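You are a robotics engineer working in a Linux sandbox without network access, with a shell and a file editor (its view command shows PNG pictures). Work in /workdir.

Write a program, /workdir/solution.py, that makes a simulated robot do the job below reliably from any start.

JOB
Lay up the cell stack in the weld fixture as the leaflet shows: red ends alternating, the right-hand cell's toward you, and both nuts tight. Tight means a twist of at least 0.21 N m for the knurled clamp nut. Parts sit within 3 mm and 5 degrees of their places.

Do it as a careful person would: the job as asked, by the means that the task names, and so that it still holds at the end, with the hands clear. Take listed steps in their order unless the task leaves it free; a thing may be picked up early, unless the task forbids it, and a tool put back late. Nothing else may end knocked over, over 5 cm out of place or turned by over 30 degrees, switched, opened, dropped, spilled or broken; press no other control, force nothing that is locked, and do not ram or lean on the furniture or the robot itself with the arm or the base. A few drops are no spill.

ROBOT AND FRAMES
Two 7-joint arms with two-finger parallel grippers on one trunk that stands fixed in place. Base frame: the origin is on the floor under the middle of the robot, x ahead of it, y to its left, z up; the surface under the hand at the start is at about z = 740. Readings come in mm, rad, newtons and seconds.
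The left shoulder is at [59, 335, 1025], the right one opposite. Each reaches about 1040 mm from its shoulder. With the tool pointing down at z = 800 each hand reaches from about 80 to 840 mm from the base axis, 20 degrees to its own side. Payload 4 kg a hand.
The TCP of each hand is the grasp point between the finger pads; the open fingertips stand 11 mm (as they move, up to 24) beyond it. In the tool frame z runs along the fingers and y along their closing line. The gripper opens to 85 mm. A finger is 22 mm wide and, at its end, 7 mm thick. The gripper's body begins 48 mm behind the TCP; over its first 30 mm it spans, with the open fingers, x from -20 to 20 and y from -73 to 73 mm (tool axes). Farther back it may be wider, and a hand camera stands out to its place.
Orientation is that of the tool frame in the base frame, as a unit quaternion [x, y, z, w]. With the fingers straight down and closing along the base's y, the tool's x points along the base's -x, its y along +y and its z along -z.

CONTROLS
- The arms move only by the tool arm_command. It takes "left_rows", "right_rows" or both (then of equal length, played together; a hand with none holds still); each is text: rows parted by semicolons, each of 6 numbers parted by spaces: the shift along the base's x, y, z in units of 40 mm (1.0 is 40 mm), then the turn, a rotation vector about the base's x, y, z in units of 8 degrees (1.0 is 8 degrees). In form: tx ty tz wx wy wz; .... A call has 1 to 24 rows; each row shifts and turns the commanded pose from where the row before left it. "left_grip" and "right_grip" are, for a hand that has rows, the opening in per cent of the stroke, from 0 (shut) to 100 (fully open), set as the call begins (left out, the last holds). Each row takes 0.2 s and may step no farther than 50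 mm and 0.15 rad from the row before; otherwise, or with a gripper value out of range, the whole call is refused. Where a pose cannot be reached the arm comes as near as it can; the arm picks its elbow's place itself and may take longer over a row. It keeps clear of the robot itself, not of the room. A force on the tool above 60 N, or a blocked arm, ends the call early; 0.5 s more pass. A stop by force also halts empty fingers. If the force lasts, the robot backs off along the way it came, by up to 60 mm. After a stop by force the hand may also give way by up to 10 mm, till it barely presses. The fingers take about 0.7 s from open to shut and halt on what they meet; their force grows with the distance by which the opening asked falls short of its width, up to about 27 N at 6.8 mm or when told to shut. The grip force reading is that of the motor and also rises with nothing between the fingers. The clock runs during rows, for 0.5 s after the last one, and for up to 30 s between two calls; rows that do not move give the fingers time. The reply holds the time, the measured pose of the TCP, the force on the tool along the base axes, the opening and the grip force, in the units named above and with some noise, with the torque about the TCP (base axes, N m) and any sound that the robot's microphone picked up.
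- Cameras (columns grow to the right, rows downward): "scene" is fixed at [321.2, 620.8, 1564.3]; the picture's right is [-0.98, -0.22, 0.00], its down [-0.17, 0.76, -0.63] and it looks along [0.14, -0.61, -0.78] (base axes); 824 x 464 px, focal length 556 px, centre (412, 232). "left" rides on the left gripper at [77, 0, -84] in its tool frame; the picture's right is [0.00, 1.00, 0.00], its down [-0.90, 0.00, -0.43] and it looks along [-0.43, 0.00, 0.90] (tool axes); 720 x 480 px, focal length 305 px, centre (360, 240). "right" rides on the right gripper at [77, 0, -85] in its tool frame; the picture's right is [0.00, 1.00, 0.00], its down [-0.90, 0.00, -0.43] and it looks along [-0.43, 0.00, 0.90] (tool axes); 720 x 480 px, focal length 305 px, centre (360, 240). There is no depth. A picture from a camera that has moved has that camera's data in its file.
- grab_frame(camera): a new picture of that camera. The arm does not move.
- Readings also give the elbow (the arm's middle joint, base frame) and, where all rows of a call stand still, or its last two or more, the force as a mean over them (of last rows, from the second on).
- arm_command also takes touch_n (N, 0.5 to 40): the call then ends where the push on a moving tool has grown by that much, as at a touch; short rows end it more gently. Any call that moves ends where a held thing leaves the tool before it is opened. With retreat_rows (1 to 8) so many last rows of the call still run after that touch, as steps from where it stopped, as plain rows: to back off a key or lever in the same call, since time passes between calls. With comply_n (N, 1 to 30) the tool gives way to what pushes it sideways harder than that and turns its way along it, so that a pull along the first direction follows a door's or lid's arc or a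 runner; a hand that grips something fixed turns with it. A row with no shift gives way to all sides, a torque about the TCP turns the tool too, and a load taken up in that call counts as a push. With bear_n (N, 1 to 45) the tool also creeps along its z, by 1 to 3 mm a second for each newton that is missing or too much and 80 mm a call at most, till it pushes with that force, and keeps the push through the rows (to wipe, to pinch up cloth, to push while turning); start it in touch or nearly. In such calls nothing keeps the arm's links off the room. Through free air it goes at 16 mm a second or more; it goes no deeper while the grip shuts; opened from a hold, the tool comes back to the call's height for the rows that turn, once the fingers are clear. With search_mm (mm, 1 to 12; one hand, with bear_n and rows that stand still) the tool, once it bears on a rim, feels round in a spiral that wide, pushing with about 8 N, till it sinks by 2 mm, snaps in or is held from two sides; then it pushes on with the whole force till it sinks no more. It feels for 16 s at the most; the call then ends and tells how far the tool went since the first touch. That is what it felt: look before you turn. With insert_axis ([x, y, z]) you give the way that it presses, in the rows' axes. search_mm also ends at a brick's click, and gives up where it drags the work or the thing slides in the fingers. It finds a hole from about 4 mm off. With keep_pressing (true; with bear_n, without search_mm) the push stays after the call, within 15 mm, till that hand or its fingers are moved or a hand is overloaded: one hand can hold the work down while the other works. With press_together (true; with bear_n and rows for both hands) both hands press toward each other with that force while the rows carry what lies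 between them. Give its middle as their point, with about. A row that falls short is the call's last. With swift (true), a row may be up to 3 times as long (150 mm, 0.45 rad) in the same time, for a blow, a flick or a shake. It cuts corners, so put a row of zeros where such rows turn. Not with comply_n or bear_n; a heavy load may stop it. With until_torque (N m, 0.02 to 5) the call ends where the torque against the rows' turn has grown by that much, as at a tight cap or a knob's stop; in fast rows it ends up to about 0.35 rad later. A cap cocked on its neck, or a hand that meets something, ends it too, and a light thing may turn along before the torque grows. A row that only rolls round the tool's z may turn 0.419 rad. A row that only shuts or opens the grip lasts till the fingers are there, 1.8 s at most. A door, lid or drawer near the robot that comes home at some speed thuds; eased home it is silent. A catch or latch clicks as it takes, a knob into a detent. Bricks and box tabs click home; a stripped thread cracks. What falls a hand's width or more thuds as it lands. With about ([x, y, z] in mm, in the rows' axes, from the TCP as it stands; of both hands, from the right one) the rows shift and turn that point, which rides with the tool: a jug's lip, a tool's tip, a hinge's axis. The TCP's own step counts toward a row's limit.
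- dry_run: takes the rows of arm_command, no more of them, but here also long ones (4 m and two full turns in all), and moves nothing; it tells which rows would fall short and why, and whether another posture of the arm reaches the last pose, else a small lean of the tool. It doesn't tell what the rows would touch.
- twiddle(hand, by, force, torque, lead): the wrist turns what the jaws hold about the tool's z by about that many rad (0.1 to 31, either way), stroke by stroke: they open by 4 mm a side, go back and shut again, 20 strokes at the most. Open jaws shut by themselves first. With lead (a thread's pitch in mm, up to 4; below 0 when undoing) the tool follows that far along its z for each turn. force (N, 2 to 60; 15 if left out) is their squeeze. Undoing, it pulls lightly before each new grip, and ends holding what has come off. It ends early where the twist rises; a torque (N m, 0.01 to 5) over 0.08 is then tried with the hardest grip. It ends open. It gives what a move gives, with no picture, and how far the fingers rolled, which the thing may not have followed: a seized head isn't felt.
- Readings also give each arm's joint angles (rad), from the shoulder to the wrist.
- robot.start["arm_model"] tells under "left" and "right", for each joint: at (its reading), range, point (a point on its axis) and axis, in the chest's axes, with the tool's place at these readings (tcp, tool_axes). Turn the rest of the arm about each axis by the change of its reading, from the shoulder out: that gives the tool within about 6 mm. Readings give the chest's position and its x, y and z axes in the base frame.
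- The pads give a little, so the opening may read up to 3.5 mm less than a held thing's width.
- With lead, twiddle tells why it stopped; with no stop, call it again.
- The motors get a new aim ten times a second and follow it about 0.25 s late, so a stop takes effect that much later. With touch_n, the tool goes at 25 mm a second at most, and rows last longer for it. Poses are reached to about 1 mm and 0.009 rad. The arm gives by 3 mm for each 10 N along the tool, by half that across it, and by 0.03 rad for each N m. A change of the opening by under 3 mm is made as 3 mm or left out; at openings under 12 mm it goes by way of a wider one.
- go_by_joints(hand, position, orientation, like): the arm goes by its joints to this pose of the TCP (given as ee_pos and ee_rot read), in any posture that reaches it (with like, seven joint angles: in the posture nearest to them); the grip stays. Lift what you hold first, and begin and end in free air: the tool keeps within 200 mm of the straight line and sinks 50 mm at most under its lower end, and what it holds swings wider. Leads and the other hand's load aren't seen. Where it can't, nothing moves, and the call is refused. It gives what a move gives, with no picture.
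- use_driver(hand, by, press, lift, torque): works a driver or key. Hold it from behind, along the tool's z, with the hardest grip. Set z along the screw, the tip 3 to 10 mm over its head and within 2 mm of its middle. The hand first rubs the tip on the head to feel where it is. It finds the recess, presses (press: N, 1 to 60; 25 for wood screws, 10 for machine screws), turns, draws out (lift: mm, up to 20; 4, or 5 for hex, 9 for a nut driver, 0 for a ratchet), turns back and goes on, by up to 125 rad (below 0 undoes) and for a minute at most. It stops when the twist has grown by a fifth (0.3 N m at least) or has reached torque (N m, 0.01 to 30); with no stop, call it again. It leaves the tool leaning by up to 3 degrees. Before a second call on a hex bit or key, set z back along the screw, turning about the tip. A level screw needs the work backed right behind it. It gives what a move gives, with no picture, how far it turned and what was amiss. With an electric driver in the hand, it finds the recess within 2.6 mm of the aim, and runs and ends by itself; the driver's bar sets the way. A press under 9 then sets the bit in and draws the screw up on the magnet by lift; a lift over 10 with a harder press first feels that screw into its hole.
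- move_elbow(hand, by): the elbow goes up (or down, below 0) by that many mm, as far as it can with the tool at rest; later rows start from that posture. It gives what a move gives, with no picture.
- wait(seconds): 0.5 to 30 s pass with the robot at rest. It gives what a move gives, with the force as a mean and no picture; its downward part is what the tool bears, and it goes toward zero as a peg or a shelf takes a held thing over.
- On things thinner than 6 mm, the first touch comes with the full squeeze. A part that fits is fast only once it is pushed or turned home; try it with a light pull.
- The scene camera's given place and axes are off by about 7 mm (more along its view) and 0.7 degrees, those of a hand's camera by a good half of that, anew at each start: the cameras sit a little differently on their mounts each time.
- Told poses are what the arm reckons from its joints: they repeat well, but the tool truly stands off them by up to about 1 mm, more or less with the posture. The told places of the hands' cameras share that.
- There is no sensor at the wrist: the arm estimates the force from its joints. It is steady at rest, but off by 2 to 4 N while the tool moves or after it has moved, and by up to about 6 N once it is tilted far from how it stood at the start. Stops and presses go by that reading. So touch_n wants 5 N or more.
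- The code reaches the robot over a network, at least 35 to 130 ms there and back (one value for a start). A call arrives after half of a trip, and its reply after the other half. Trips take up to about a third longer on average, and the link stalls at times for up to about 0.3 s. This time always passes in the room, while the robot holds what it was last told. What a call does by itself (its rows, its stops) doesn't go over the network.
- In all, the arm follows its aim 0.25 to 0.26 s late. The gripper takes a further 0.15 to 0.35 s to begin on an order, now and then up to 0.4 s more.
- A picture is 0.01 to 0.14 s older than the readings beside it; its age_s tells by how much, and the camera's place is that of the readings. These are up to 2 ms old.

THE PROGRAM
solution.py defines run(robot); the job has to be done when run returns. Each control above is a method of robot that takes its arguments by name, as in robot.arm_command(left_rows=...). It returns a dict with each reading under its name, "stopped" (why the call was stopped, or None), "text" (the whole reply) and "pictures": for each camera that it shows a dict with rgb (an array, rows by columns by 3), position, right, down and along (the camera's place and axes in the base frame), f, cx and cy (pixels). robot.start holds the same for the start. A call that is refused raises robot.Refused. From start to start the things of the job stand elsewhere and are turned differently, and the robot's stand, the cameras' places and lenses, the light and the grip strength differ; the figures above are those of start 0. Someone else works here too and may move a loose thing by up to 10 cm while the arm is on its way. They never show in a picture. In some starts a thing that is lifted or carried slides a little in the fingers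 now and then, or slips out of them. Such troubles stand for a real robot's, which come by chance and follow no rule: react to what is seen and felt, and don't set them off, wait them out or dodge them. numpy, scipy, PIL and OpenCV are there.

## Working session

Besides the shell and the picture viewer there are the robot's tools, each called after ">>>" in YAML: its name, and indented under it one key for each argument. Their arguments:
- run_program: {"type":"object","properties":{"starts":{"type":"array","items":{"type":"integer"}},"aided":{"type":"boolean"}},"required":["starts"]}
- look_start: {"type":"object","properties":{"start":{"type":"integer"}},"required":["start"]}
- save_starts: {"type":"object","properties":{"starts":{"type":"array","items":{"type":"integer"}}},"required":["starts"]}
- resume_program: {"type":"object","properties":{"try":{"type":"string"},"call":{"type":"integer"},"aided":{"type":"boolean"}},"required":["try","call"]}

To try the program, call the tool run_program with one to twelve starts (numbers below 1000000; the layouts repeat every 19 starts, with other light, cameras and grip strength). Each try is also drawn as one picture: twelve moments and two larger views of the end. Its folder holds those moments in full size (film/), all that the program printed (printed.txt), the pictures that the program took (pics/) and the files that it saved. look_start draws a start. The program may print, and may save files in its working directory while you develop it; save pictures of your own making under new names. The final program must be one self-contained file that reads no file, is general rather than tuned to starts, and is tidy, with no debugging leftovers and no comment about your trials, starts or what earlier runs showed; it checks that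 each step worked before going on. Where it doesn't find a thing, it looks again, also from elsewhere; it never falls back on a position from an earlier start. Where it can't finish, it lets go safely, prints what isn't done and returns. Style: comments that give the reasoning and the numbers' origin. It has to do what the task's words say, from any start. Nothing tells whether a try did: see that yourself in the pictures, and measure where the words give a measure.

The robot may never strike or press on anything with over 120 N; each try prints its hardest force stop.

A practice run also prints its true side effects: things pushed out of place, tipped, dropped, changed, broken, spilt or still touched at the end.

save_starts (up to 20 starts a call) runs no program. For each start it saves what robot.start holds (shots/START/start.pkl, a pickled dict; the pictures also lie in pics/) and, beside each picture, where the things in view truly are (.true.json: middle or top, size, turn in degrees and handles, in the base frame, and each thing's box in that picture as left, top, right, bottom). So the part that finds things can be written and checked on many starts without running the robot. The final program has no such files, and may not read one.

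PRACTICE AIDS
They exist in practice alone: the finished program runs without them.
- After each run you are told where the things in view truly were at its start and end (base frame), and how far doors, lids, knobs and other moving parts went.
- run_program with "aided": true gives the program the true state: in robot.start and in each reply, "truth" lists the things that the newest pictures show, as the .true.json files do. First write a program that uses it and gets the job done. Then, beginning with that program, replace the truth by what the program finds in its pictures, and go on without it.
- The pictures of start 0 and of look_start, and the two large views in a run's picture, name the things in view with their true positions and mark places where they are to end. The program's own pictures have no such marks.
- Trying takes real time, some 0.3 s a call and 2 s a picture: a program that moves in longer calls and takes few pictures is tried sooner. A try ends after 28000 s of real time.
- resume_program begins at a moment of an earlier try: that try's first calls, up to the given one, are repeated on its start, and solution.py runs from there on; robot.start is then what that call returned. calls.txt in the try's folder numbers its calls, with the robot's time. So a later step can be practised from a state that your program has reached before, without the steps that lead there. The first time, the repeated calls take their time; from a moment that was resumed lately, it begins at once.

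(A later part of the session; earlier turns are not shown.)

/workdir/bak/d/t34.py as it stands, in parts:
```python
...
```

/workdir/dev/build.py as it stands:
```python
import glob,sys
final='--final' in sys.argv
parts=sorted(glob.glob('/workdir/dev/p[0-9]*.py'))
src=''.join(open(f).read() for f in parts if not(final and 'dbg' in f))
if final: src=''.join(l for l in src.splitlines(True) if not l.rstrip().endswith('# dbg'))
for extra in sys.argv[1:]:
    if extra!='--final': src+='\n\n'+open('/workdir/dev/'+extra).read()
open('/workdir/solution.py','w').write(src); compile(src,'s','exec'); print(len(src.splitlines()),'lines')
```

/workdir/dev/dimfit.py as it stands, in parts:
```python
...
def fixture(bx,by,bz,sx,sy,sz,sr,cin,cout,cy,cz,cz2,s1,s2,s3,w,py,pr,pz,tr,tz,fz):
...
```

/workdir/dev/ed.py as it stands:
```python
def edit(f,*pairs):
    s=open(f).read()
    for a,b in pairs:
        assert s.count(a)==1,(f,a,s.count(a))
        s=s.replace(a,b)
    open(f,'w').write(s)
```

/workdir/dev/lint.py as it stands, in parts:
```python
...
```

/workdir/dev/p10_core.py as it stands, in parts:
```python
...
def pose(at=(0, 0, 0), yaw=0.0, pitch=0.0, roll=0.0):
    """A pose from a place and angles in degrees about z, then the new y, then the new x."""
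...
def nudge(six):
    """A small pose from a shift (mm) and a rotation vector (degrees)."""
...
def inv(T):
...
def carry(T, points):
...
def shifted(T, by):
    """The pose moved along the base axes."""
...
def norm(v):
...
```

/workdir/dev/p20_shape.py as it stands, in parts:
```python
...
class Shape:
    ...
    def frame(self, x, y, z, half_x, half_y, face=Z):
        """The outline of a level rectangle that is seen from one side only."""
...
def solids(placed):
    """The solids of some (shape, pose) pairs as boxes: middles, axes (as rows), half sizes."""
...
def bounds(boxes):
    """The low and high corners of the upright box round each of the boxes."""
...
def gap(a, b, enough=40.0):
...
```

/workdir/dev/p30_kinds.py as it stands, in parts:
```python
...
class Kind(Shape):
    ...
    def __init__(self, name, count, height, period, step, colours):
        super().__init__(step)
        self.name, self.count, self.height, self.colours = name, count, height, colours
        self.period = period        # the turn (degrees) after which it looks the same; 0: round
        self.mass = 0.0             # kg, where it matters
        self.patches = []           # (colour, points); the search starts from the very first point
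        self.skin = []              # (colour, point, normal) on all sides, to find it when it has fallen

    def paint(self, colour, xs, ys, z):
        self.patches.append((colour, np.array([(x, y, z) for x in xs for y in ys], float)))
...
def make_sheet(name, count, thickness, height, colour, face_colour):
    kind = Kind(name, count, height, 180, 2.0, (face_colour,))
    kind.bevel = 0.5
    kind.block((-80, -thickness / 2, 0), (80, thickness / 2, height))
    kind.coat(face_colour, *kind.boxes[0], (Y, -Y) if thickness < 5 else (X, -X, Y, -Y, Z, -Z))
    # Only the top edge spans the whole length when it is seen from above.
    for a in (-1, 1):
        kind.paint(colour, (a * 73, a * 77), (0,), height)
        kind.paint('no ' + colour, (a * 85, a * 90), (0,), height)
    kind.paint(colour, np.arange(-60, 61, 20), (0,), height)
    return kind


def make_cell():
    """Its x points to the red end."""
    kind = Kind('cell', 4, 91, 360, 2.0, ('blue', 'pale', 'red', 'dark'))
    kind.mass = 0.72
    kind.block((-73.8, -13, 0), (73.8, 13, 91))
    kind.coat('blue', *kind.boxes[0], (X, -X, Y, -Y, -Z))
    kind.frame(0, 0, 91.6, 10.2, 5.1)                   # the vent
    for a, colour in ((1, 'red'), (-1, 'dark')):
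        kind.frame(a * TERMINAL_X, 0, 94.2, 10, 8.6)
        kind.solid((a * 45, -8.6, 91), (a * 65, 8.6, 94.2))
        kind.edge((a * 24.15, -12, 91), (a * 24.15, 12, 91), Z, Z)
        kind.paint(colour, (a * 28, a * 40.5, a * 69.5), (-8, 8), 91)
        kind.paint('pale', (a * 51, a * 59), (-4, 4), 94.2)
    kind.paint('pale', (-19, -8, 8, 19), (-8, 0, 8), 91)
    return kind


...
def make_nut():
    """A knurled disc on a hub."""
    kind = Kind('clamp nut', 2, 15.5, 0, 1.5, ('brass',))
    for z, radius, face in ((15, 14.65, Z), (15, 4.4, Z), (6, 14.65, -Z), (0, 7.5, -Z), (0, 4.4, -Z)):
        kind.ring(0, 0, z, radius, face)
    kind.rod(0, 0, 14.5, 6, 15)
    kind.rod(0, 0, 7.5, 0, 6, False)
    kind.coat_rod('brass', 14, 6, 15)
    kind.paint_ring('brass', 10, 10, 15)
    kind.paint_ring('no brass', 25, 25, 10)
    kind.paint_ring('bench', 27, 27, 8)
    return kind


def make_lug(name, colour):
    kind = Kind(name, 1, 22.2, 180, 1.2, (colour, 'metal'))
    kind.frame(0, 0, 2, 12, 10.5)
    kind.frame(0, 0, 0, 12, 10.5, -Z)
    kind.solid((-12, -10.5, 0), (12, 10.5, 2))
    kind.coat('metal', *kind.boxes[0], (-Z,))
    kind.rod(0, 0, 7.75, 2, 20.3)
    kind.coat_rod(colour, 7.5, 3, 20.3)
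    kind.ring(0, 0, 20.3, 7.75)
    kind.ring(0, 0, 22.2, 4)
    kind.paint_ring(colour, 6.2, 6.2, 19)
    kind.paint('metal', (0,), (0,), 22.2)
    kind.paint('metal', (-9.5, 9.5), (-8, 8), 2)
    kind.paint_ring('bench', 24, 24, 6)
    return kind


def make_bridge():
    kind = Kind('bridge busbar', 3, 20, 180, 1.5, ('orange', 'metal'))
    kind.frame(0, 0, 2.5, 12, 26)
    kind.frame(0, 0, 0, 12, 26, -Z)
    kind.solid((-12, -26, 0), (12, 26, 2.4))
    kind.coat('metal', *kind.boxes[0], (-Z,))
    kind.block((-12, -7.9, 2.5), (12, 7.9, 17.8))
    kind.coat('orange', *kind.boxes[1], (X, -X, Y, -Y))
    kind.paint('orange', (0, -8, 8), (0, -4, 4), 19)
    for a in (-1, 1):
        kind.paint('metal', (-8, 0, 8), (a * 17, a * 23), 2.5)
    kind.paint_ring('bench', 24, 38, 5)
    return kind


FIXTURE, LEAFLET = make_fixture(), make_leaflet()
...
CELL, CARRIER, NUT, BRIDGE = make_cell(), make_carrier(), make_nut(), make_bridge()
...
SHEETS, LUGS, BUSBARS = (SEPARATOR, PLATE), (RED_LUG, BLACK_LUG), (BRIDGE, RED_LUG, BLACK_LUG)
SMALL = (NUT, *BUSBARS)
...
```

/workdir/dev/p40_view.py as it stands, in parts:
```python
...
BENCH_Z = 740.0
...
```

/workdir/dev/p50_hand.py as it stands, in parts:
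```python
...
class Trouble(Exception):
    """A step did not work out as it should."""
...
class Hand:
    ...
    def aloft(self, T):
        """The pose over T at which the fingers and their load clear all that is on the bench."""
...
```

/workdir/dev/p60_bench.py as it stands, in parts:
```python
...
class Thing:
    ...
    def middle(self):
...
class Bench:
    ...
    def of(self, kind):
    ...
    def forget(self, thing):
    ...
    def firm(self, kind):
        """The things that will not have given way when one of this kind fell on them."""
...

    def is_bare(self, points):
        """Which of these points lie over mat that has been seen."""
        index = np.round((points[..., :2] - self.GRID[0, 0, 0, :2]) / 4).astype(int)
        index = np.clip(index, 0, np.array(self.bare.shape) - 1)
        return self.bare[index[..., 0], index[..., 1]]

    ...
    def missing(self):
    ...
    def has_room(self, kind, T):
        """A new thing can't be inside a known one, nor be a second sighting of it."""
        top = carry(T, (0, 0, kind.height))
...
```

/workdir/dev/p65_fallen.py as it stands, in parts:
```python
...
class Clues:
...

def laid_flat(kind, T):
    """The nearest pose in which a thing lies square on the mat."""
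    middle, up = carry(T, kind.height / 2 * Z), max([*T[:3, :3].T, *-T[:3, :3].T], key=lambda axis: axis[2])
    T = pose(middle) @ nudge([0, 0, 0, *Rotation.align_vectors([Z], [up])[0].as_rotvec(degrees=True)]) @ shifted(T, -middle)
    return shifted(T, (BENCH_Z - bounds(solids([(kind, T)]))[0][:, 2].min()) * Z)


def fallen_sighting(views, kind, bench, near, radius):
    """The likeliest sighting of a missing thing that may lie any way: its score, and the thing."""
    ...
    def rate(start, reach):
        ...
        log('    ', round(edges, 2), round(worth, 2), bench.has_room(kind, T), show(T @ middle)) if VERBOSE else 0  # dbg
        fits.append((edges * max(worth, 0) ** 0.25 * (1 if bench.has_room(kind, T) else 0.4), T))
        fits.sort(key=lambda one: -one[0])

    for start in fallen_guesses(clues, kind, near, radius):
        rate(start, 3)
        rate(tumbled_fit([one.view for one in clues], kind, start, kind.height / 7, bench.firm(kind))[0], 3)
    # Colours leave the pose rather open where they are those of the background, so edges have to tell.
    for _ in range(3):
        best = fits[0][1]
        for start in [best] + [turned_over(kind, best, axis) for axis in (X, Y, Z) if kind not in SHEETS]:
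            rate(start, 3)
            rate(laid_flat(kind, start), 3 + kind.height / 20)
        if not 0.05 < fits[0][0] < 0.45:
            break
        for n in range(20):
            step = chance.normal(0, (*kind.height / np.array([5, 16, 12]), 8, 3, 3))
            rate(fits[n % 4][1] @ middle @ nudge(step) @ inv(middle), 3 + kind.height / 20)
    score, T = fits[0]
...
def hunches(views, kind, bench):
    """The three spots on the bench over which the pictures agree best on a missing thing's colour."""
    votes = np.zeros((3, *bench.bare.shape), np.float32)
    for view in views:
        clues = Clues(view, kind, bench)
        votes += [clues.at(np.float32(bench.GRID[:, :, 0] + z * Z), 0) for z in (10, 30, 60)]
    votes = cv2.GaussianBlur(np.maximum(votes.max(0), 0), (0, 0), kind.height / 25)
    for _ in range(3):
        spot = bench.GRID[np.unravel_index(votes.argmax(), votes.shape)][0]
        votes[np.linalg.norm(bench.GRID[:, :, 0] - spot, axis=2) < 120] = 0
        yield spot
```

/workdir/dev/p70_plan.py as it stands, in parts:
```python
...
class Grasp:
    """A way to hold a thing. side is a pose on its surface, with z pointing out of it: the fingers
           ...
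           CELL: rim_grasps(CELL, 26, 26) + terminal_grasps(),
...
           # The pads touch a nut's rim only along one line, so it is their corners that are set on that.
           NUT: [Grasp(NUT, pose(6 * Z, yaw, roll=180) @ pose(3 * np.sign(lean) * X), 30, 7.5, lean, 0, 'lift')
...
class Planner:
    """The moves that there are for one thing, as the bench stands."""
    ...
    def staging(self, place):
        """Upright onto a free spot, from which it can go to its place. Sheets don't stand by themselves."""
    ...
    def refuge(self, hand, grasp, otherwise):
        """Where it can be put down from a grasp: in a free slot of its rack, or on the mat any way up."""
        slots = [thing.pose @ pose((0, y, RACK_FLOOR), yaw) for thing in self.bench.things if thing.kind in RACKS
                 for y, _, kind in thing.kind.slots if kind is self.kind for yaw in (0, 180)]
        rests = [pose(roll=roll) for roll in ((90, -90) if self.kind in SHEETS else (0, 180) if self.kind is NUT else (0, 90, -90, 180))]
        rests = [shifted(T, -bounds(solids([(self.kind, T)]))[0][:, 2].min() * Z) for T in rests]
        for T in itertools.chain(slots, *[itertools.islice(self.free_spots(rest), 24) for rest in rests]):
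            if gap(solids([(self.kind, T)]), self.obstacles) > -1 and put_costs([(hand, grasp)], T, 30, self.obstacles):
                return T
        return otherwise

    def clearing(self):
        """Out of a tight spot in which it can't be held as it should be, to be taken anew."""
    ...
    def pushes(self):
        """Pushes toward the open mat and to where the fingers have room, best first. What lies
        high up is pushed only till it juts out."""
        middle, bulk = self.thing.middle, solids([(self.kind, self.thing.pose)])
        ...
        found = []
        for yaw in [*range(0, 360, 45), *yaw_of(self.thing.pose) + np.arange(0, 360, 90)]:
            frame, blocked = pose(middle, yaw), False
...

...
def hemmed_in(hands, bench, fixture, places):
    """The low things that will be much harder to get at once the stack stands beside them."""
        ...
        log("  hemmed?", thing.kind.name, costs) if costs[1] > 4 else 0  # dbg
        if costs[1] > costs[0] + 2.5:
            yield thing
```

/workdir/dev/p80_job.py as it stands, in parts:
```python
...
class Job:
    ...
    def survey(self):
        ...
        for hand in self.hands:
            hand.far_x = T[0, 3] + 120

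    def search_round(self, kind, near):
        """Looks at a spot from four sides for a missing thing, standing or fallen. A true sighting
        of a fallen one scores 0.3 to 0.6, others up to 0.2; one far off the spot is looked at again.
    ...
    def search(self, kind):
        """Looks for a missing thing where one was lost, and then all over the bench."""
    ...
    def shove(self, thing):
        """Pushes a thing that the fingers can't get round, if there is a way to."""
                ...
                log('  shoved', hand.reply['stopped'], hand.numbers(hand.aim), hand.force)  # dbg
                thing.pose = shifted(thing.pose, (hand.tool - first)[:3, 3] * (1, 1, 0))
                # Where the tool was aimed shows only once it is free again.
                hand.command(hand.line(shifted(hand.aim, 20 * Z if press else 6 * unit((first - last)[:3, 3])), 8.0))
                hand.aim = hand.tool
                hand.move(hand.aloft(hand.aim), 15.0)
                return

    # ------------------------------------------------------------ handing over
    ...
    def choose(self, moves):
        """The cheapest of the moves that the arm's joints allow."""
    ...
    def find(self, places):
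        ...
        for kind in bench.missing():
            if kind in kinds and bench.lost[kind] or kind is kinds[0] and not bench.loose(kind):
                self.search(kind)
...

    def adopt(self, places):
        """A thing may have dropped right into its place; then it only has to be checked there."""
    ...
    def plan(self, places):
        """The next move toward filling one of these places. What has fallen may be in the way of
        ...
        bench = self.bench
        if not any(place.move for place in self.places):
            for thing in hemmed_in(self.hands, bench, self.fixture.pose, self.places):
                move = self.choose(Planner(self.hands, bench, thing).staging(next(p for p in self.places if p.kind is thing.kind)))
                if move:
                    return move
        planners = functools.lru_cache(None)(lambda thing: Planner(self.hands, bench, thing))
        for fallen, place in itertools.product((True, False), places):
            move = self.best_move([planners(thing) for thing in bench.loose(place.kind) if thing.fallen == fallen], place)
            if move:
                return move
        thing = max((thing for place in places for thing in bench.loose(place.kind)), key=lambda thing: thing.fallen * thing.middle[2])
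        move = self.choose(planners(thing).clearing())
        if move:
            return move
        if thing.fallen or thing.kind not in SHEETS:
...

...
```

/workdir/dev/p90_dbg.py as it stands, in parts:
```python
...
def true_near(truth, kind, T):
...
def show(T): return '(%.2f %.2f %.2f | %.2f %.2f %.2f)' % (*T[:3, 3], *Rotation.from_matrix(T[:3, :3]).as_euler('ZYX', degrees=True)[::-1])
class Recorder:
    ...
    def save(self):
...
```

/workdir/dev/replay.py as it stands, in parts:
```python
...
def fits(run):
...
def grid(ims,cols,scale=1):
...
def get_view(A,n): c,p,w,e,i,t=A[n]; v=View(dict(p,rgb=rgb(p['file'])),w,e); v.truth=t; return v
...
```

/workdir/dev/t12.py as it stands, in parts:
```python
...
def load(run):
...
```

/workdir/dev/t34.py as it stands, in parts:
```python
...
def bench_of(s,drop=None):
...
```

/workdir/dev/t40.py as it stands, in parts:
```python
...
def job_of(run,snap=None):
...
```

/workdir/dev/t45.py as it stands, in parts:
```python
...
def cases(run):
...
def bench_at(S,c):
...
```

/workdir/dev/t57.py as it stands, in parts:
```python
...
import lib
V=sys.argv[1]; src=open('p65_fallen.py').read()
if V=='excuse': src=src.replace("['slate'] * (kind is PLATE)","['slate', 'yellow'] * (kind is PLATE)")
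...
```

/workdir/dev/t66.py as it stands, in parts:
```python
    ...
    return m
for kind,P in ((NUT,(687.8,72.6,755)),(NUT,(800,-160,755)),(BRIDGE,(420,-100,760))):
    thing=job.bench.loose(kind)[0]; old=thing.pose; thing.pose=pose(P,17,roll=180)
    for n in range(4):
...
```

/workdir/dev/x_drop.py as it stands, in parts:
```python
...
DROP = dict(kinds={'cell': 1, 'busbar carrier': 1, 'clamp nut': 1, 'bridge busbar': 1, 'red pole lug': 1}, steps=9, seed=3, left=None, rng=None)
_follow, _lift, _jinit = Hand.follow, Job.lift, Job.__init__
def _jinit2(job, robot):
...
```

```bash
cd /workdir/dev; cat > t67.py <<'E'
from t34 import *
ims=[]
for run in ('032_start46','030_start47','030_start45','030_start42'):
    S=pickle.load(open(f'../runs/{run}/snaps.pkl','rb')); b=bench_of(S[max(S)]); im=np.uint8(b.bare[...,None]*np.array([60,160,60]))
    for t in b.things:
        lo,hi=bounds(solids([(t.kind,t.pose)])); lo,hi=(lo.min(0)[:2]-(150,-700))/4,(hi.max(0)[:2]-(150,-700))/4
        cv2.rectangle(im,(int(lo[1]),int(lo[0])),(int(hi[1]),int(hi[0])),(255,255,255))
    xs,ys=np.nonzero(b.bare); print(run,show(b.things[0].pose),show(b.of(LEAFLET)[0].pose),np.percentile(xs,[.2,99.8])*4+150,np.percentile(ys,[.2,99.8])*4-700)
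    ims.append(im[::-1,::-1])
save('../v/m.png',grid(ims,2,1.3))
E
python3 t67.py
```

```text
032_start46 (648.12 -64.38 740.00 | 0.00 0.00 0.05) (852.11 -54.21 740.00 | 0.00 0.00 -8.00) [ 390. 1046.] [-600.  696.]
030_start47 (597.56 -16.22 740.00 | 0.00 0.00 -0.02) (797.58 41.71 740.00 | 0.00 0.00 5.50) [ 338. 1046.] [-564.  696.]
030_start45 (649.31 -64.62 740.00 | 0.00 0.00 0.22) (828.97 26.06 740.00 | 0.00 0.00 -3.50) [ 398. 1046.] [-600.  696.]
030_start42 (649.61 -113.82 740.00 | 0.00 0.00 0.07) (809.58 -87.62 740.00 | 0.00 0.00 -0.50) [ 394. 1046.] [-648.  692.]
```

View /workdir/v/m.png

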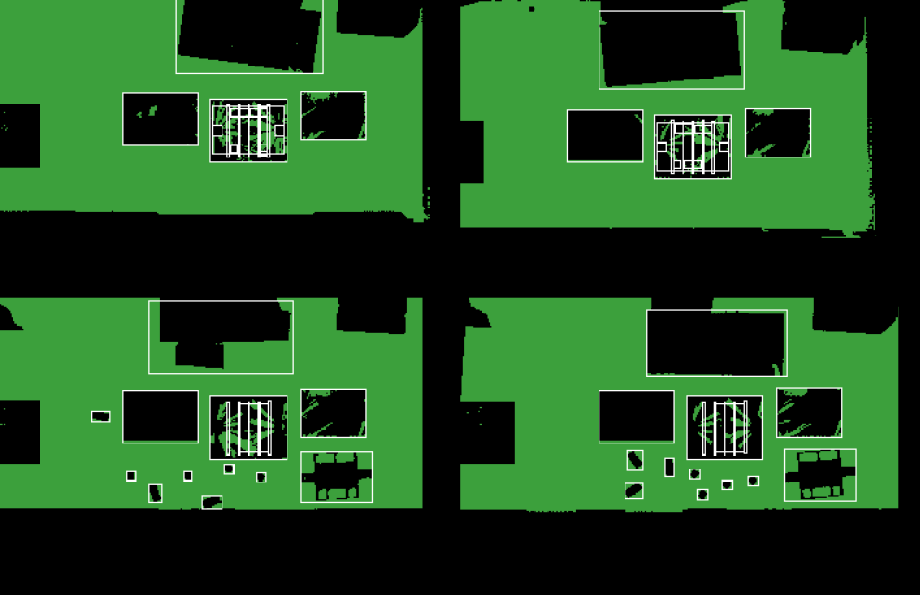

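```bash
cd /workdir/dev; cat > /tmp/e.py <<'E'
from ed import edit
edit('p30_kinds.py',
("""        self.skin = []              # (colour, point, normal) on all sides, to find it when it has fallen
""","""        self.skin = []              # (colour, point, normal) on all sides, to find it when it has fallen
        self.rests = [(0, 0)]       # the pitches and rolls, either way, at which it lies still on the mat
"""),
("""    kind.bevel = 0.5
""","""    kind.bevel, kind.rests = 0.5, [(0, 90)]
"""),
("""    kind.mass = 0.72
""","""    kind.mass, kind.rests = 0.72, [(0, 0), (0, 90)]
"""),
("""    for z, radius, face in ((15, 14.65, Z)""","""    kind.rests += [(0, 180), (0, 90)]
    for z, radius, face in ((15, 14.65, Z)"""),
("""    kind.frame(0, 0, 2, 12, 10.5)
""","""    kind.rests += [(0, 98), (102, 0)]
    kind.frame(0, 0, 2, 12, 10.5)
"""),
("""    kind.frame(0, 0, 2.5, 12, 26)
""","""    kind.rests += [(90, 0), (0, 180), (0, 140)]
    kind.frame(0, 0, 2.5, 12, 26)
"""))
edit('p60_bench.py',
("""    def is_bare(self, points):""",'''    def is_ours(self, points):
        """Which points are on this station's part of the bench; the next one's things are left alone."""
        return (np.abs(carry(inv(self.of(FIXTURE)[0].pose), points)[..., :2] - (25, 30)) < (300, 580)).all(-1)

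    def is_bare(self, points):'''),
("""        return all(norm(thing.top - top) > 20 for thing in self.of(kind)) and gap(solids([(kind, T)]), solids(self.firm(kind))) > -5""",
"""        return (self.is_ours(top) and all(norm(thing.top - top) > 20 for thing in self.of(kind))
                and gap(solids([(kind, T)]), solids(self.firm(kind))) > -5)"""),
("""        \"\"\"A new thing can't be inside a known one, nor be a second sighting of it.\"\"\"""",
 """        \"\"\"A new thing can't be elsewhere, nor inside a known one, nor a second sighting of one.\"\"\""""))
edit('p65_fallen.py',
("""def laid_flat(kind, T):""",'''def on_mat(kind, T):
    return shifted(T, (BENCH_Z - bounds(solids([(kind, T)]))[0][:, 2].min()) * Z)


def laid_flat(kind, T):'''),
("""    T = pose(middle) @ nudge([0, 0, 0, *Rotation.align_vectors([Z], [up])[0].as_rotvec(degrees=True)]) @ shifted(T, -middle)
    return shifted(T, (BENCH_Z - bounds(solids([(kind, T)]))[0][:, 2].min()) * Z)
""","""    return on_mat(kind, nudge([*middle, *Rotation.align_vectors([Z], [up])[0].as_rotvec(degrees=True)]) @ shifted(T, -middle))
"""),
("""    for _ in range(3):
        best = fits[0][1]
""","""    spot = carry(fits[0][1], middle[:3, 3])
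    for (pitch, roll), yaw in itertools.product(kind.rests * (kind in SMALL and fits[0][0] > 0.05), range(0, 360, 24)):
        rate(on_mat(kind, pose(spot, yaw, pitch, roll) @ inv(middle)), 4)
    for _ in range(3):
        best = fits[0][1]
"""),
("""np.maximum(votes.max(0), 0), (0, 0)""","""np.maximum(votes.max(0), 0) * bench.is_ours(bench.GRID[:, :, 0]), (0, 0)"""))
edit('p70_plan.py',
("""           BRIDGE: [Grasp(BRIDGE, pose(yaw=yaw, roll=180), 52, 12, lean, 0, 'lift') for yaw in (0, 180) for lean in range(-48, 49, 12)],
""","""           BRIDGE: [Grasp(BRIDGE, pose(yaw=yaw, roll=180), 24 if yaw % 180 else 52, 12, lean, 0, 'lift')
                    for yaw in range(0, 360, 90) for lean in range(-60, 61, 12)],
"""),
("""        rests = [pose(roll=roll) for roll in ((90, -90) if self.kind in SHEETS else (0, 180) if self.kind is NUT else (0, 90, -90, 180))]
        rests = [shifted(T, -bounds(solids([(self.kind, T)]))[0][:, 2].min() * Z) for T in rests]
""","""        turns = dict.fromkeys((a * pitch, a * roll) for pitch, roll in self.kind.rests for a in (1, -1))
        rests = [shifted(on_mat(self.kind, pose(pitch=pitch, roll=roll)), -BENCH_Z * Z) for pitch, roll in turns]
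"""))
E
PYTHONPATH=. python3 /tmp/e.py; grep -n "^def pose" -A8 p10*.py; cat > t68.py <<'E'
from t45 import *
run='032_start46'; n=0
for A,S,c,kind,near,old in cases(run):
    if c not in (135,288,306,315,348,576,601,643): continue
    n+=1
    if n%2!=int(sys.argv[1]): continue
    ns=[n for n in sorted(A) if A[n][4]<=c][-4:]; vs_=[get_view(A,n) for n in ns]; b=bench_at(S,c); t0=time.time()
    b.things=[t for t in b.things if not(t.kind is kind and t.fallen)]
    sc,th=fallen_sighting(vs_,kind,b,near,180); print(c,old,round(sc,2),show(th.pose),true_near(vs_[-1].truth,kind,th.pose),round(time.time()-t0))
E
export OMP_NUM_THREADS=1 OPENBLAS_NUM_THREADS=1; python3 t68.py 0 & python3 t68.py 1; wait
cat > /tmp/e.py <<'E'
from ed import edit
edit('t66.py',("((NUT,(687.8,72.6,755)),(NUT,(800,-160,755)),(BRIDGE,(420,-100,760)))","((BRIDGE,(831.4,-70.3,758)),(BRIDGE,(420,-100,758)))"),("pose(P,17,roll=180)","pose(P,2.7,roll=-141)"))
E
PYTHONPATH=. python3 /tmp/e.py; python3 t66.py 2>&1 | grep -v -i "warn\|m=show"
```

```text
17:def pose(at=(0, 0, 0), yaw=0.0, pitch=0.0, roll=0.0):
18-    """A pose from a place and angles in degrees about z, then the new y, then the new x."""
19-    T = np.eye(4)
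20-    T[:3, :3] = Rotation.from_euler('ZYX', [yaw, pitch, roll], degrees=True).as_matrix()
21-    T[:3, 3] = at
22-    return T
23-
24-
25-def nudge(six):
bridge busbar (183.28 -6.07 18.00 | -141.00 0.00 2.65) 0 0 3s None
  pushes 0 []
bridge busbar (-228.15 -35.43 18.00 | -141.00 0.00 2.65) 26 6 3s ('right', np.float64(0.1), 'lift side [  0   0   0 127 127   0] w 24 depth 12.0 lean 12', '(-220.00 0.00 17.80 | 180.00 0.00 -0.05)')
bridge busbar (-220.00 0.00 17.80 | 180.00 0.00 -0.05) 69 26 2s ('right', np.float64(9.2), 'lift side [  0   0   0 180   0   0] w 52 depth 12.0 lean 48', '(-180.00 20.00 12.00 | 0.00 90.00 89.95)')
bridge busbar (-180.00 20.00 12.00 | 0.00 90.00 89.95) 18 101 4s ('left', np.float64(10.3), 'place side [ 0  0 20  0  0  0] w 16 depth 12.5 lean 36', '(55.00 30.33 108.80 | 0.00 0.00 0.00)')Traceback (most recent call last):
  File "/workdir/dev/t68.py", line 9, in <module>
    sc,th=fallen_sighting(vs_,kind,b,near,180); print(c,old,round(sc,2),show(th.pose),true_near(vs_[-1].truth,kind,th.pose),round(time.time()-t0))
          ~~~~~~~~~~~~~~~^^^^^^^^^^^^^^^^^^^^^
  File "/workdir/dev/p65_fallen.py", line 133, in fallen_sighting
    for (pitch, roll), yaw in itertools.product(kind.rests * (kind in SMALL and fits[0][0] > 0.05), range(0, 360, 24)):
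                                                ~~~~~~~~~~~^~~~~~~~~~~~~~~~~~~~~~~~~~~~~~~~~~~~~~~
TypeError: can't multiply sequence by non-int of type 'numpy.bool'
Traceback (most recent call last):
  File "/workdir/dev/t68.py", line 9, in <module>
    sc,th=fallen_sighting(vs_,kind,b,near,180); print(c,old,round(sc,2),show(th.pose),true_near(vs_[-1].truth,kind,th.pose),round(time.time()-t0))
          ~~~~~~~~~~~~~~~^^^^^^^^^^^^^^^^^^^^^
  File "/workdir/dev/p65_fallen.py", line 133, in fallen_sighting
    for (pitch, roll), yaw in itertools.product(kind.rests * (kind in SMALL and fits[0][0] > 0.05), range(0, 360, 24)):
                                                ~~~~~~~~~~~^~~~~~~~~~~~~~~~~~~~~~~~~~~~~~~~~~~~~~~
TypeError: can't multiply sequence by non-int of type 'numpy.bool'
```

```bash
cd /workdir/dev; cat > /tmp/e.py <<'E'
from ed import edit
edit('p65_fallen.py',("kind.rests * (kind in SMALL and fits[0][0] > 0.05)","kind.rests if kind in SMALL and fits[0][0] > 0.05 else ()"))
edit('p70_plan.py',
("""        for yaw in [*range(0, 360, 45),""","""        for yaw in [*range(0, 360, 15 if self.kind in SMALL else 45),"""),
("""    \"\"\"The low things that will be much harder to get at once the stack stands beside them.\"\"\"""",
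 """    \"\"\"The low things that will be much harder to get at, if at all, once the stack stands beside them.\"\"\""""),
("""        if costs[1] > costs[0] + 2.5:""","""        if costs[1] > min(costs[0] + 2.5, 98):"""))
edit('p80_job.py',
("""        if not any(place.move for place in self.places):
            for thing in hemmed_in(self.hands, bench, self.fixture.pose, self.places):
                move = self.choose(Planner(self.hands, bench, thing).staging(next(p for p in self.places if p.kind is thing.kind)))
                if move:
                    return move
        planners = functools.lru_cache(None)(lambda thing: Planner(self.hands, bench, thing))
""","""        planners = functools.lru_cache(None)(lambda thing: Planner(self.hands, bench, thing))
        for thing in hemmed_in(self.hands, bench, self.fixture.pose, self.places) if places[0].kind not in SMALL else ():
            place = next(place for place in self.places if place.kind is thing.kind)
            move = self.choose(planners(thing).staging(place)) or self.choose(planners(thing).clearing())
            if move:
                return move
            if thing.fallen:
                self.shove(thing)
"""),
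("""                hand.move(hand.aloft(hand.aim), 15.0)
                return
""","""                hand.move(hand.aloft(hand.aim), 15.0)
                raise Trouble('the %s had to be pushed from where it lay' % thing.kind.name)
"""),
("""                thing.pose = shifted(thing.pose, (hand.tool - first)[:3, 3] * (1, 1, 0))
""","""                thing.pose = shifted(thing.pose, (hand.tool - first)[:3, 3] * (1, 1, 0))
                self.bench.forget(thing)
"""),
("""            if kind in kinds and bench.lost[kind] or kind""","""            if bench.lost[kind] or kind"""))
E
PYTHONPATH=. python3 /tmp/e.py; export OMP_NUM_THREADS=1 OPENBLAS_NUM_THREADS=1; python3 t68.py 0 & python3 t68.py 1; wait
```

```text
135 0.18 0.39 (834.83 -30.34 757.66 | -140.21 0.47 9.59) (array([-1.71, -0.96,  1.02]), 140, 98.0) 16
306 0.2 0.4 (831.32 -70.31 758.03 | 140.55 -1.61 -177.57) (array([-0.83, -1.02,  0.69]), 140, 91.0) 18
348 0.18 0.41 (831.58 -70.28 758.29 | 139.95 -1.49 -176.94) (array([-1.04, -1.14,  0.37]), 140, 91.0) 19
601 0.21 0.42 (820.40 -155.05 757.60 | 140.66 -1.32 179.23) (array([-1.31, -1.29,  1.13]), 140, 88.0) 18
288 0.2 0.4 (831.29 -70.38 757.91 | 140.67 -1.33 -177.19) (array([-0.8 , -0.94,  0.82]), 140, 91.0) 21
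315 0.19 0.38 (831.38 -70.32 757.95 | -140.60 1.65 2.70) (array([-0.86, -1.01,  0.77]), 140, 91.0) 17
576 0.2 0.42 (826.12 -113.01 757.39 | 140.86 -1.04 -179.69) (array([-1.95, -0.3 ,  1.36]), 140, 90.0) 16
643 0.18 0.4 (820.12 -154.92 758.53 | 140.47 -0.92 179.52) (array([-1.05, -1.45,  0.18]), 140, 88.0) 17
```

```bash
cd /workdir/dev; cat > /tmp/e.py <<'E'
from ed import edit
edit('p80_job.py',
("""            hand.far_x = T[0, 3] + 120
""","""            hand.far_x = T[0, 3] + 120
        for kind in self.bench.missing():
            self.search(kind)
"""))
E
PYTHONPATH=. python3 /tmp/e.py; sed -i "s/^_follow, _lift, _jinit = /MOST_TROUBLES = 8\n_follow, _lift, _jinit = /" x_drop.py; python3 build.py x_drop.py; python3 lint.py; python3 - <<'E'
import sys; sys.argv=['x']
from t40 import *
job=job_of('030_start46',52); t=time.time()
print([(x.kind.name) for x in hemmed_in(job.hands,job.bench,job.fixture.pose,job.places)],time.time()-t)
job.choose=lambda ms: min(ms,key=lambda m:m.cost,default=None)
m=job.plan(job.steps[0]); print(m.place and m.place.name,m.cost,job.adopt(job.steps[0]))
E
```

```text
2619 lines
unused run
unused restore
unused __getattr__
[] 3.3201262950897217
middle separator 0.925723969752563 False
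```

>>> run_program:
  starts: [48,49,50,51,52,53]
  aided: true

```text
start 48: the program ran to its end; ended at 2464 s after 1041 calls; force stops 0; side effects: none; picture: runs/033_start48/film.png
truly, at the start (base frame, mm): prismatic cell middle [556.0, 338.0, 792.0], turned -127.0 degrees; prismatic cell middle [582.0, 234.0, 793.0], turned -90.0 degrees; prismatic cell middle [582.0, 176.0, 793.0], turned -90.0 degrees; prismatic cell middle [582.0, 118.0, 793.0], turned -90.0 degrees; pressure plate middle [592.0, -245.0, 788.0], turned -90.0 degrees; pressure plate middle [592.0, -405.0, 788.0], turned -90.0 degrees; insulating separator middle [592.0, -284.0, 786.0], turned -90.0 degrees; insulating separator middle [592.0, -326.0, 786.0], turned -90.0 degrees; insulating separator middle [592.0, -364.0, 786.0], turned -90.0 degrees; busbar carrier middle [407.0, -334.0, 753.0], turned -94.0 degrees; bridge busbar middle [409.0, 332.0, 750.0], turned 128.0 degrees; bridge busbar middle [456.0, 231.0, 750.0], turned -58.0 degrees; bridge busbar middle [383.0, 102.0, 750.0], turned 43.0 degrees; black pole lug middle [390.0, 43.0, 751.0], turned -178.0 degrees; red pole lug middle [398.0, 210.0, 751.0], turned -64.0 degrees; knurled clamp nut middle [374.0, -63.0, 748.0], turned 156.0 degrees
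truly, at the end (base frame, mm): prismatic cell middle [546.0, -19.0, 801.0], turned -90.0 degrees; prismatic cell middle [547.0, -50.0, 801.0], turned 90.0 degrees; prismatic cell middle [547.0, -111.0, 801.0], turned 90.0 degrees; prismatic cell middle [548.0, -80.0, 801.0], turned -90.0 degrees; pressure plate middle [547.0, -1.0, 796.0], turned -90.0 degrees; pressure plate middle [547.0, -128.0, 796.0], turned -90.0 degrees; insulating separator middle [547.0, -65.0, 794.0], turned -90.0 degrees; insulating separator middle [546.0, -35.0, 794.0], turned -90.0 degrees; insulating separator middle [548.0, -95.0, 794.0], turned -90.0 degrees; busbar carrier middle [547.0, -65.0, 858.0], turned -90.0 degrees; bridge busbar middle [602.0, -35.0, 859.0], turned 89.0 degrees; bridge busbar middle [492.0, -64.0, 859.0], turned -90.0 degrees; bridge busbar middle [602.0, -95.0, 859.0], turned 90.0 degrees; black pole lug middle [492.0, -19.0, 860.0], turned 88.0 degrees; red pole lug middle [492.0, -111.0, 860.0], turned -89.0 degrees; knurled clamp nut middle [547.0, -161.0, 862.0], turned 141.0 degrees
Trouble: the separator slipped out of the fingers
Trouble: the cell slipped out of the fingers
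Trouble: the cell had to be pushed from where it lay
Trouble: the cell had to be pushed from where it lay
Trouble: the cell had to be pushed from where it lay
Trouble: the cell had to be pushed from where it lay
Trouble: the busbar carrier slipped out of the fingers
Trouble: the clamp nut slipped out of the fingers
solution.py:2471: UserWarning: Gimbal lock detected. Setting third angle to zero since it is not possible to uniquely determine all angles.
  self.advance(places)
Trouble: the fingers did not shut on the clamp nut as they should
Trouble: the bridge busbar slipped out of the fingers
Trouble: the red pole lug slipped out of the fingers
The stack is laid up and both nuts are tight.

start 49: the program ran to its end; ended at 2478 s after 797 calls; force stops 0; side effects: none; picture: runs/033_start49/film.png
truly, at the start (base frame, mm): prismatic cell middle [682.0, 342.0, 793.0], turned -90.0 degrees; prismatic cell middle [682.0, 284.0, 793.0], turned -90.0 degrees; prismatic cell middle [682.0, 226.0, 793.0], turned -90.0 degrees; prismatic cell middle [682.0, 168.0, 793.0], turned -90.0 degrees; pressure plate middle [692.0, -195.0, 788.0], turned -90.0 degrees; pressure plate middle [692.0, -355.0, 788.0], turned -90.0 degrees; insulating separator middle [692.0, -234.0, 786.0], turned -90.0 degrees; insulating separator middle [692.0, -276.0, 786.0], turned -90.0 degrees; insulating separator middle [692.0, -314.0, 786.0], turned -90.0 degrees; busbar carrier middle [513.0, -312.0, 753.0], turned 91.0 degrees; bridge busbar middle [455.0, 408.0, 750.0], turned 163.0 degrees; bridge busbar middle [488.0, 111.0, 750.0], turned 165.0 degrees; bridge busbar middle [520.0, 459.0, 750.0], turned 75.0 degrees; black pole lug middle [567.0, 157.0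, 751.0], turned 94.0 degrees; red pole lug middle [478.0, 199.0, 751.0], turned -55.0 degrees; knurled clamp nut middle [477.0, -32.0, 748.0], turned 78.0 degrees
truly, at the end (base frame, mm): prismatic cell middle [694.0, 231.0, 853.0], turned 9.0 degrees; prismatic cell middle [682.0, 284.0, 793.0], turned -90.0 degrees; prismatic cell middle [672.0, 226.0, 793.0], turned -91.0 degrees; prismatic cell middle [689.0, 168.0, 793.0], turned -91.0 degrees; pressure plate middle [647.0, 48.0, 796.0], turned -90.0 degrees; pressure plate middle [647.0, -78.0, 796.0], turned -90.0 degrees; insulating separator middle [648.0, -15.0, 794.0], turned -90.0 degrees; insulating separator middle [647.0, -45.0, 794.0], turned -90.0 degrees; insulating separator middle [647.0, 16.0, 794.0], turned -90.0 degrees; busbar carrier middle [513.0, -312.0, 753.0], turned 91.0 degrees; bridge busbar middle [455.0, 408.0, 750.0], turned 163.0 degrees; bridge busbar middle [488.0, 111.0, 750.0], turned 165.0 degrees; bridge busbar middle [520.0, 459.0, 750.0], turned 75.0 degrees; red pole lug middle [478.0, 199.0, 751.0], turned -55.0 degrees; knurled clamp nut middle [477.0, -32.0, 748.0], turned 78.0 degrees; knurled clamp nut middle [438.0, -140.0, 748.0], turned -61.0 degrees
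Trouble: the cell slipped out of the fingers
Trouble: the right arm fell short of its aim
Trouble: the right arm fell short of its aim
Trouble: the left arm fell short of its aim
Trouble: the left arm fell short of its aim
Trouble: the right arm fell short of its aim
Trouble: the right arm fell short of its aim
Trouble: the left arm fell short of its aim
Trouble: the left arm fell short of its aim
Giving up: a step could not be finished
Not in place: cell 3 from the right, cell 1 from the right, cell 2 from the right, cell 4 from the right, carrier, left nut, right nut, far left bridge, far right bridge, near bridge, black lug, red lug

start 50: the program ran to its end; ended at 3472 s after 1247 calls; force stops 0; side effects: none; picture: runs/033_start50/film.png
truly, at the start (base frame, mm): prismatic cell middle [688.0, 413.0, 787.0], turned 60.0 degrees; prismatic cell middle [582.0, 284.0, 793.0], turned -90.0 degrees; prismatic cell middle [582.0, 226.0, 793.0], turned -90.0 degrees; prismatic cell middle [582.0, 168.0, 793.0], turned -90.0 degrees; pressure plate middle [592.0, -195.0, 788.0], turned -90.0 degrees; pressure plate middle [592.0, -355.0, 788.0], turned -90.0 degrees; insulating separator middle [592.0, -234.0, 786.0], turned -90.0 degrees; insulating separator middle [592.0, -276.0, 786.0], turned -90.0 degrees; insulating separator middle [592.0, -314.0, 786.0], turned -90.0 degrees; busbar carrier middle [409.0, -266.0, 753.0], turned -86.0 degrees; bridge busbar middle [353.0, 327.0, 750.0], turned 111.0 degrees; bridge busbar middle [431.0, 313.0, 750.0], turned 14.0 degrees; bridge busbar middle [491.0, 472.0, 750.0], turned -93.0 degrees; black pole lug middle [372.0, 228.0, 751.0], turned -65.0 degrees; red pole lug middle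 [472.0, 210.0, 751.0], turned 58.0 degrees; knurled clamp nut middle [361.0, 15.0, 748.0], turned 160.0 degrees
truly, at the end (base frame, mm): prismatic cell middle [546.0, 0.0, 801.0], turned 90.0 degrees; prismatic cell middle [546.0, -61.0, 801.0], turned 90.0 degrees; prismatic cell middle [546.0, -31.0, 801.0], turned -90.0 degrees; prismatic cell middle [547.0, 31.0, 801.0], turned -90.0 degrees; pressure plate middle [546.0, 49.0, 796.0], turned -90.0 degrees; pressure plate middle [547.0, -78.0, 796.0], turned -90.0 degrees; insulating separator middle [547.0, -15.0, 794.0], turned -90.0 degrees; insulating separator middle [547.0, 16.0, 794.0], turned -90.0 degrees; insulating separator middle [547.0, -46.0, 794.0], turned -90.0 degrees; busbar carrier middle [547.0, -15.0, 858.0], turned -90.0 degrees; bridge busbar middle [601.0, -46.0, 859.0], turned 90.0 degrees; bridge busbar middle [492.0, -16.0, 859.0], turned 90.0 degrees; bridge busbar middle [602.0, 14.0, 859.0], turned -91.0 degrees; black pole lug middle [493.0, 30.0, 860.0], turned -91.0 degrees; red pole lug middle [491.0, -75.0, 862.0], turned -175.0 degrees; knurled clamp nut middle [547.0, 81.0, 862.0], turned 67.0 degrees
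Trouble: the cell slipped out of the fingers
Trouble: the cell slipped out of the fingers
Trouble: the right arm fell short of its aim
Trouble: the busbar carrier slipped out of the fingers
Trouble: the clamp nut slipped out of the fingers
Trouble: the bridge busbar slipped out of the fingers
Trouble: the red pole lug slipped out of the fingers
Trouble: no red pole lug was found
Trouble: no red pole lug was found
Trouble: no red pole lug was found
Giving up: a step could not be finished
Not in place: red lug

start 51: the program ran to its end; ended at 2547 s after 1056 calls; force stops 0; side effects: none; picture: runs/033_start51/film.png
truly, at the start (base frame, mm): prismatic cell middle [802.0, 251.0, 787.0], turned -119.0 degrees; prismatic cell middle [632.0, 234.0, 793.0], turned -90.0 degrees; prismatic cell middle [632.0, 176.0, 793.0], turned -90.0 degrees; prismatic cell middle [632.0, 118.0, 793.0], turned -90.0 degrees; pressure plate middle [642.0, -245.0, 788.0], turned -90.0 degrees; pressure plate middle [642.0, -405.0, 788.0], turned -90.0 degrees; insulating separator middle [642.0, -284.0, 786.0], turned -90.0 degrees; insulating separator middle [642.0, -326.0, 786.0], turned -90.0 degrees; insulating separator middle [642.0, -364.0, 786.0], turned -90.0 degrees; busbar carrier middle [412.0, -383.0, 753.0], turned 100.0 degrees; bridge busbar middle [458.0, 385.0, 750.0], turned -148.0 degrees; bridge busbar middle [490.0, 245.0, 750.0], turned 57.0 degrees; bridge busbar middle [383.0, -149.0, 750.0], turned 154.0 degrees; black pole lug middle [735.0, 22.0, 751.0], turned 18.0 degrees; red pole lug middle [441.0, -232.0, 751.0], turned 6.0 degrees; knurled clamp nut middle [401.0, 6.0, 748.0], turned -179.0 degrees
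truly, at the end (base frame, mm): prismatic cell middle [596.0, -110.0, 801.0], turned 90.0 degrees; prismatic cell middle [598.0, -80.0, 801.0], turned -90.0 degrees; prismatic cell middle [598.0, -50.0, 801.0], turned 90.0 degrees; prismatic cell middle [596.0, -18.0, 801.0], turned -90.0 degrees; pressure plate middle [597.0, -1.0, 796.0], turned -90.0 degrees; pressure plate middle [597.0, -128.0, 796.0], turned -90.0 degrees; insulating separator middle [597.0, -65.0, 794.0], turned -90.0 degrees; insulating separator middle [597.0, -95.0, 794.0], turned -90.0 degrees; insulating separator middle [597.0, -35.0, 794.0], turned -90.0 degrees; busbar carrier middle [597.0, -65.0, 858.0], turned -90.0 degrees; bridge busbar middle [542.0, -65.0, 859.0], turned -90.0 degrees; bridge busbar middle [651.0, -95.0, 859.0], turned 90.0 degrees; bridge busbar middle [652.0, -35.0, 859.0], turned 90.0 degrees; black pole lug middle [543.0, -18.0, 860.0], turned 89.0 degrees; red pole lug middle [542.0, -109.0, 860.0], turned 90.0 degrees; knurled clamp nut middle [597.0, 31.0, 862.0], turned 85.0 degrees
Trouble: the cell slipped out of the fingers
Trouble: the cell had to be pushed from where it lay
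Trouble: the busbar carrier slipped out of the fingers
Trouble: the clamp nut slipped out of the fingers
Trouble: the bridge busbar slipped out of the fingers
Trouble: the red pole lug slipped out of the fingers
The stack is laid up and both nuts are tight.

start 52: the program ran to its end; ended at 3746 s after 1339 calls; force stops 0; side effects: none; picture: runs/033_start52/film.png
truly, at the start (base frame, mm): prismatic cell middle [394.0, 267.0, 787.0], turned -91.0 degrees; prismatic cell middle [582.0, 234.0, 793.0], turned -90.0 degrees; prismatic cell middle [582.0, 176.0, 793.0], turned -90.0 degrees; prismatic cell middle [582.0, 118.0, 793.0], turned -90.0 degrees; pressure plate middle [592.0, -245.0, 788.0], turned -90.0 degrees; pressure plate middle [592.0, -405.0, 788.0], turned -90.0 degrees; insulating separator middle [592.0, -284.0, 786.0], turned -90.0 degrees; insulating separator middle [592.0, -326.0, 786.0], turned -90.0 degrees; insulating separator middle [592.0, -364.0, 786.0], turned -90.0 degrees; busbar carrier middle [416.0, -391.0, 753.0], turned -91.0 degrees; bridge busbar middle [348.0, 70.0, 750.0], turned -126.0 degrees; bridge busbar middle [702.0, 383.0, 750.0], turned 176.0 degrees; bridge busbar middle [419.0, 119.0, 750.0], turned 35.0 degrees; black pole lug middle [424.0, 215.0, 751.0], turned -22.0 degrees; red pole lug middle [404.0, -9.0, 751.0], turned -177.0 degrees; knurled clamp nut middle [381.0, -84.0, 748.0], turned 112.0 degrees
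truly, at the end (base frame, mm): prismatic cell middle [546.0, -19.0, 801.0], turned -90.0 degrees; prismatic cell middle [546.0, -50.0, 801.0], turned 90.0 degrees; prismatic cell middle [547.0, -110.0, 801.0], turned 90.0 degrees; prismatic cell middle [548.0, -80.0, 801.0], turned -90.0 degrees; pressure plate middle [547.0, -1.0, 796.0], turned -90.0 degrees; pressure plate middle [546.0, -128.0, 796.0], turned -90.0 degrees; insulating separator middle [547.0, -65.0, 794.0], turned -90.0 degrees; insulating separator middle [548.0, -35.0, 794.0], turned -90.0 degrees; insulating separator middle [547.0, -95.0, 794.0], turned -90.0 degrees; busbar carrier middle [548.0, -64.0, 858.0], turned -90.0 degrees; bridge busbar middle [348.0, 70.0, 750.0], turned -126.0 degrees; bridge busbar middle [702.0, 383.0, 750.0], turned 176.0 degrees; bridge busbar middle [419.0, 119.0, 750.0], turned 35.0 degrees; black pole lug middle [424.0, 215.0, 751.0], turned -22.0 degrees; red pole lug middle [404.0, -9.0, 751.0], turned -177.0 degrees; knurled clamp nut middle [547.0, 31.0, 862.0], turned -103.0 degrees
Trouble: the cell slipped out of the fingers
Trouble: the busbar carrier slipped out of the fingers
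Trouble: the clamp nut slipped out of the fingers
Trouble: no clamp nut was found
Trouble: no clamp nut was found
Trouble: the fingers did not shut on the clamp nut as they should
Trouble: no clamp nut was found
Trouble: no clamp nut was found
Trouble: no clamp nut was found
Giving up: a step could not be finished
Not in place: right nut, far left bridge, far right bridge, near bridge, black lug, red lug

start 53: the program ran to its end; ended at 2807 s after 1075 calls; force stops 0; side effects: st nut1 is still touched; picture: runs/033_start53/film.png
truly, at the start (base frame, mm): prismatic cell middle [510.0, 474.0, 791.0], turned -15.0 degrees; prismatic cell middle [482.0, 334.0, 793.0], turned -90.0 degrees; prismatic cell middle [482.0, 276.0, 793.0], turned -90.0 degrees; prismatic cell middle [482.0, 218.0, 793.0], turned -90.0 degrees; pressure plate middle [492.0, -145.0, 788.0], turned -90.0 degrees; pressure plate middle [492.0, -305.0, 788.0], turned -90.0 degrees; insulating separator middle [492.0, -184.0, 786.0], turned -90.0 degrees; insulating separator middle [492.0, -226.0, 786.0], turned -90.0 degrees; insulating separator middle [492.0, -264.0, 786.0], turned -90.0 degrees; busbar carrier middle [312.0, -161.0, 753.0], turned 94.0 degrees; bridge busbar middle [332.0, 370.0, 750.0], turned -1.0 degrees; bridge busbar middle [274.0, 140.0, 750.0], turned 134.0 degrees; bridge busbar middle [291.0, 248.0, 750.0], turned 113.0 degrees; black pole lug middle [590.0, 94.0, 751.0], turned 86.0 degrees; red pole lug middle [359.0, 297.0, 751.0], turned -10.0 degrees; knurled clamp nut middle [326.0, 46.0, 748.0], turned -22.0 degrees
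truly, at the end (base frame, mm): prismatic cell middle [448.0, 81.0, 801.0], turned -90.0 degrees; prismatic cell middle [448.0, 50.0, 801.0], turned 90.0 degrees; prismatic cell middle [446.0, -10.0, 801.0], turned 90.0 degrees; prismatic cell middle [448.0, 20.0, 801.0], turned -90.0 degrees; pressure plate middle [447.0, 99.0, 796.0], turned -90.0 degrees; pressure plate middle [447.0, -28.0, 796.0], turned -90.0 degrees; insulating separator middle [447.0, 5.0, 794.0], turned -90.0 degrees; insulating separator middle [447.0, 35.0, 794.0], turned -90.0 degrees; insulating separator middle [447.0, 65.0, 794.0], turned -90.0 degrees; busbar carrier middle [447.0, 36.0, 858.0], turned -90.0 degrees; bridge busbar middle [332.0, 370.0, 750.0], turned -1.0 degrees; bridge busbar middle [274.0, 140.0, 750.0], turned 134.0 degrees; bridge busbar middle [291.0, 248.0, 750.0], turned 113.0 degrees; black pole lug middle [590.0, 94.0, 751.0], turned 86.0 degrees; red pole lug middle [359.0, 297.0, 751.0], turned -10.0 degrees; knurled clamp nut middle [447.0, 131.0, 862.0], turned -117.0 degrees
Trouble: the cell slipped out of the fingers
Trouble: the busbar carrier slipped out of the fingers
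Trouble: the clamp nut slipped out of the fingers
Trouble: no clamp nut was found
Trouble: no clamp nut was found
Trouble: no clamp nut was found
Giving up: a step could not be finished
Not in place: right nut, far left bridge, far right bridge, near bridge, black lug, red lug
```

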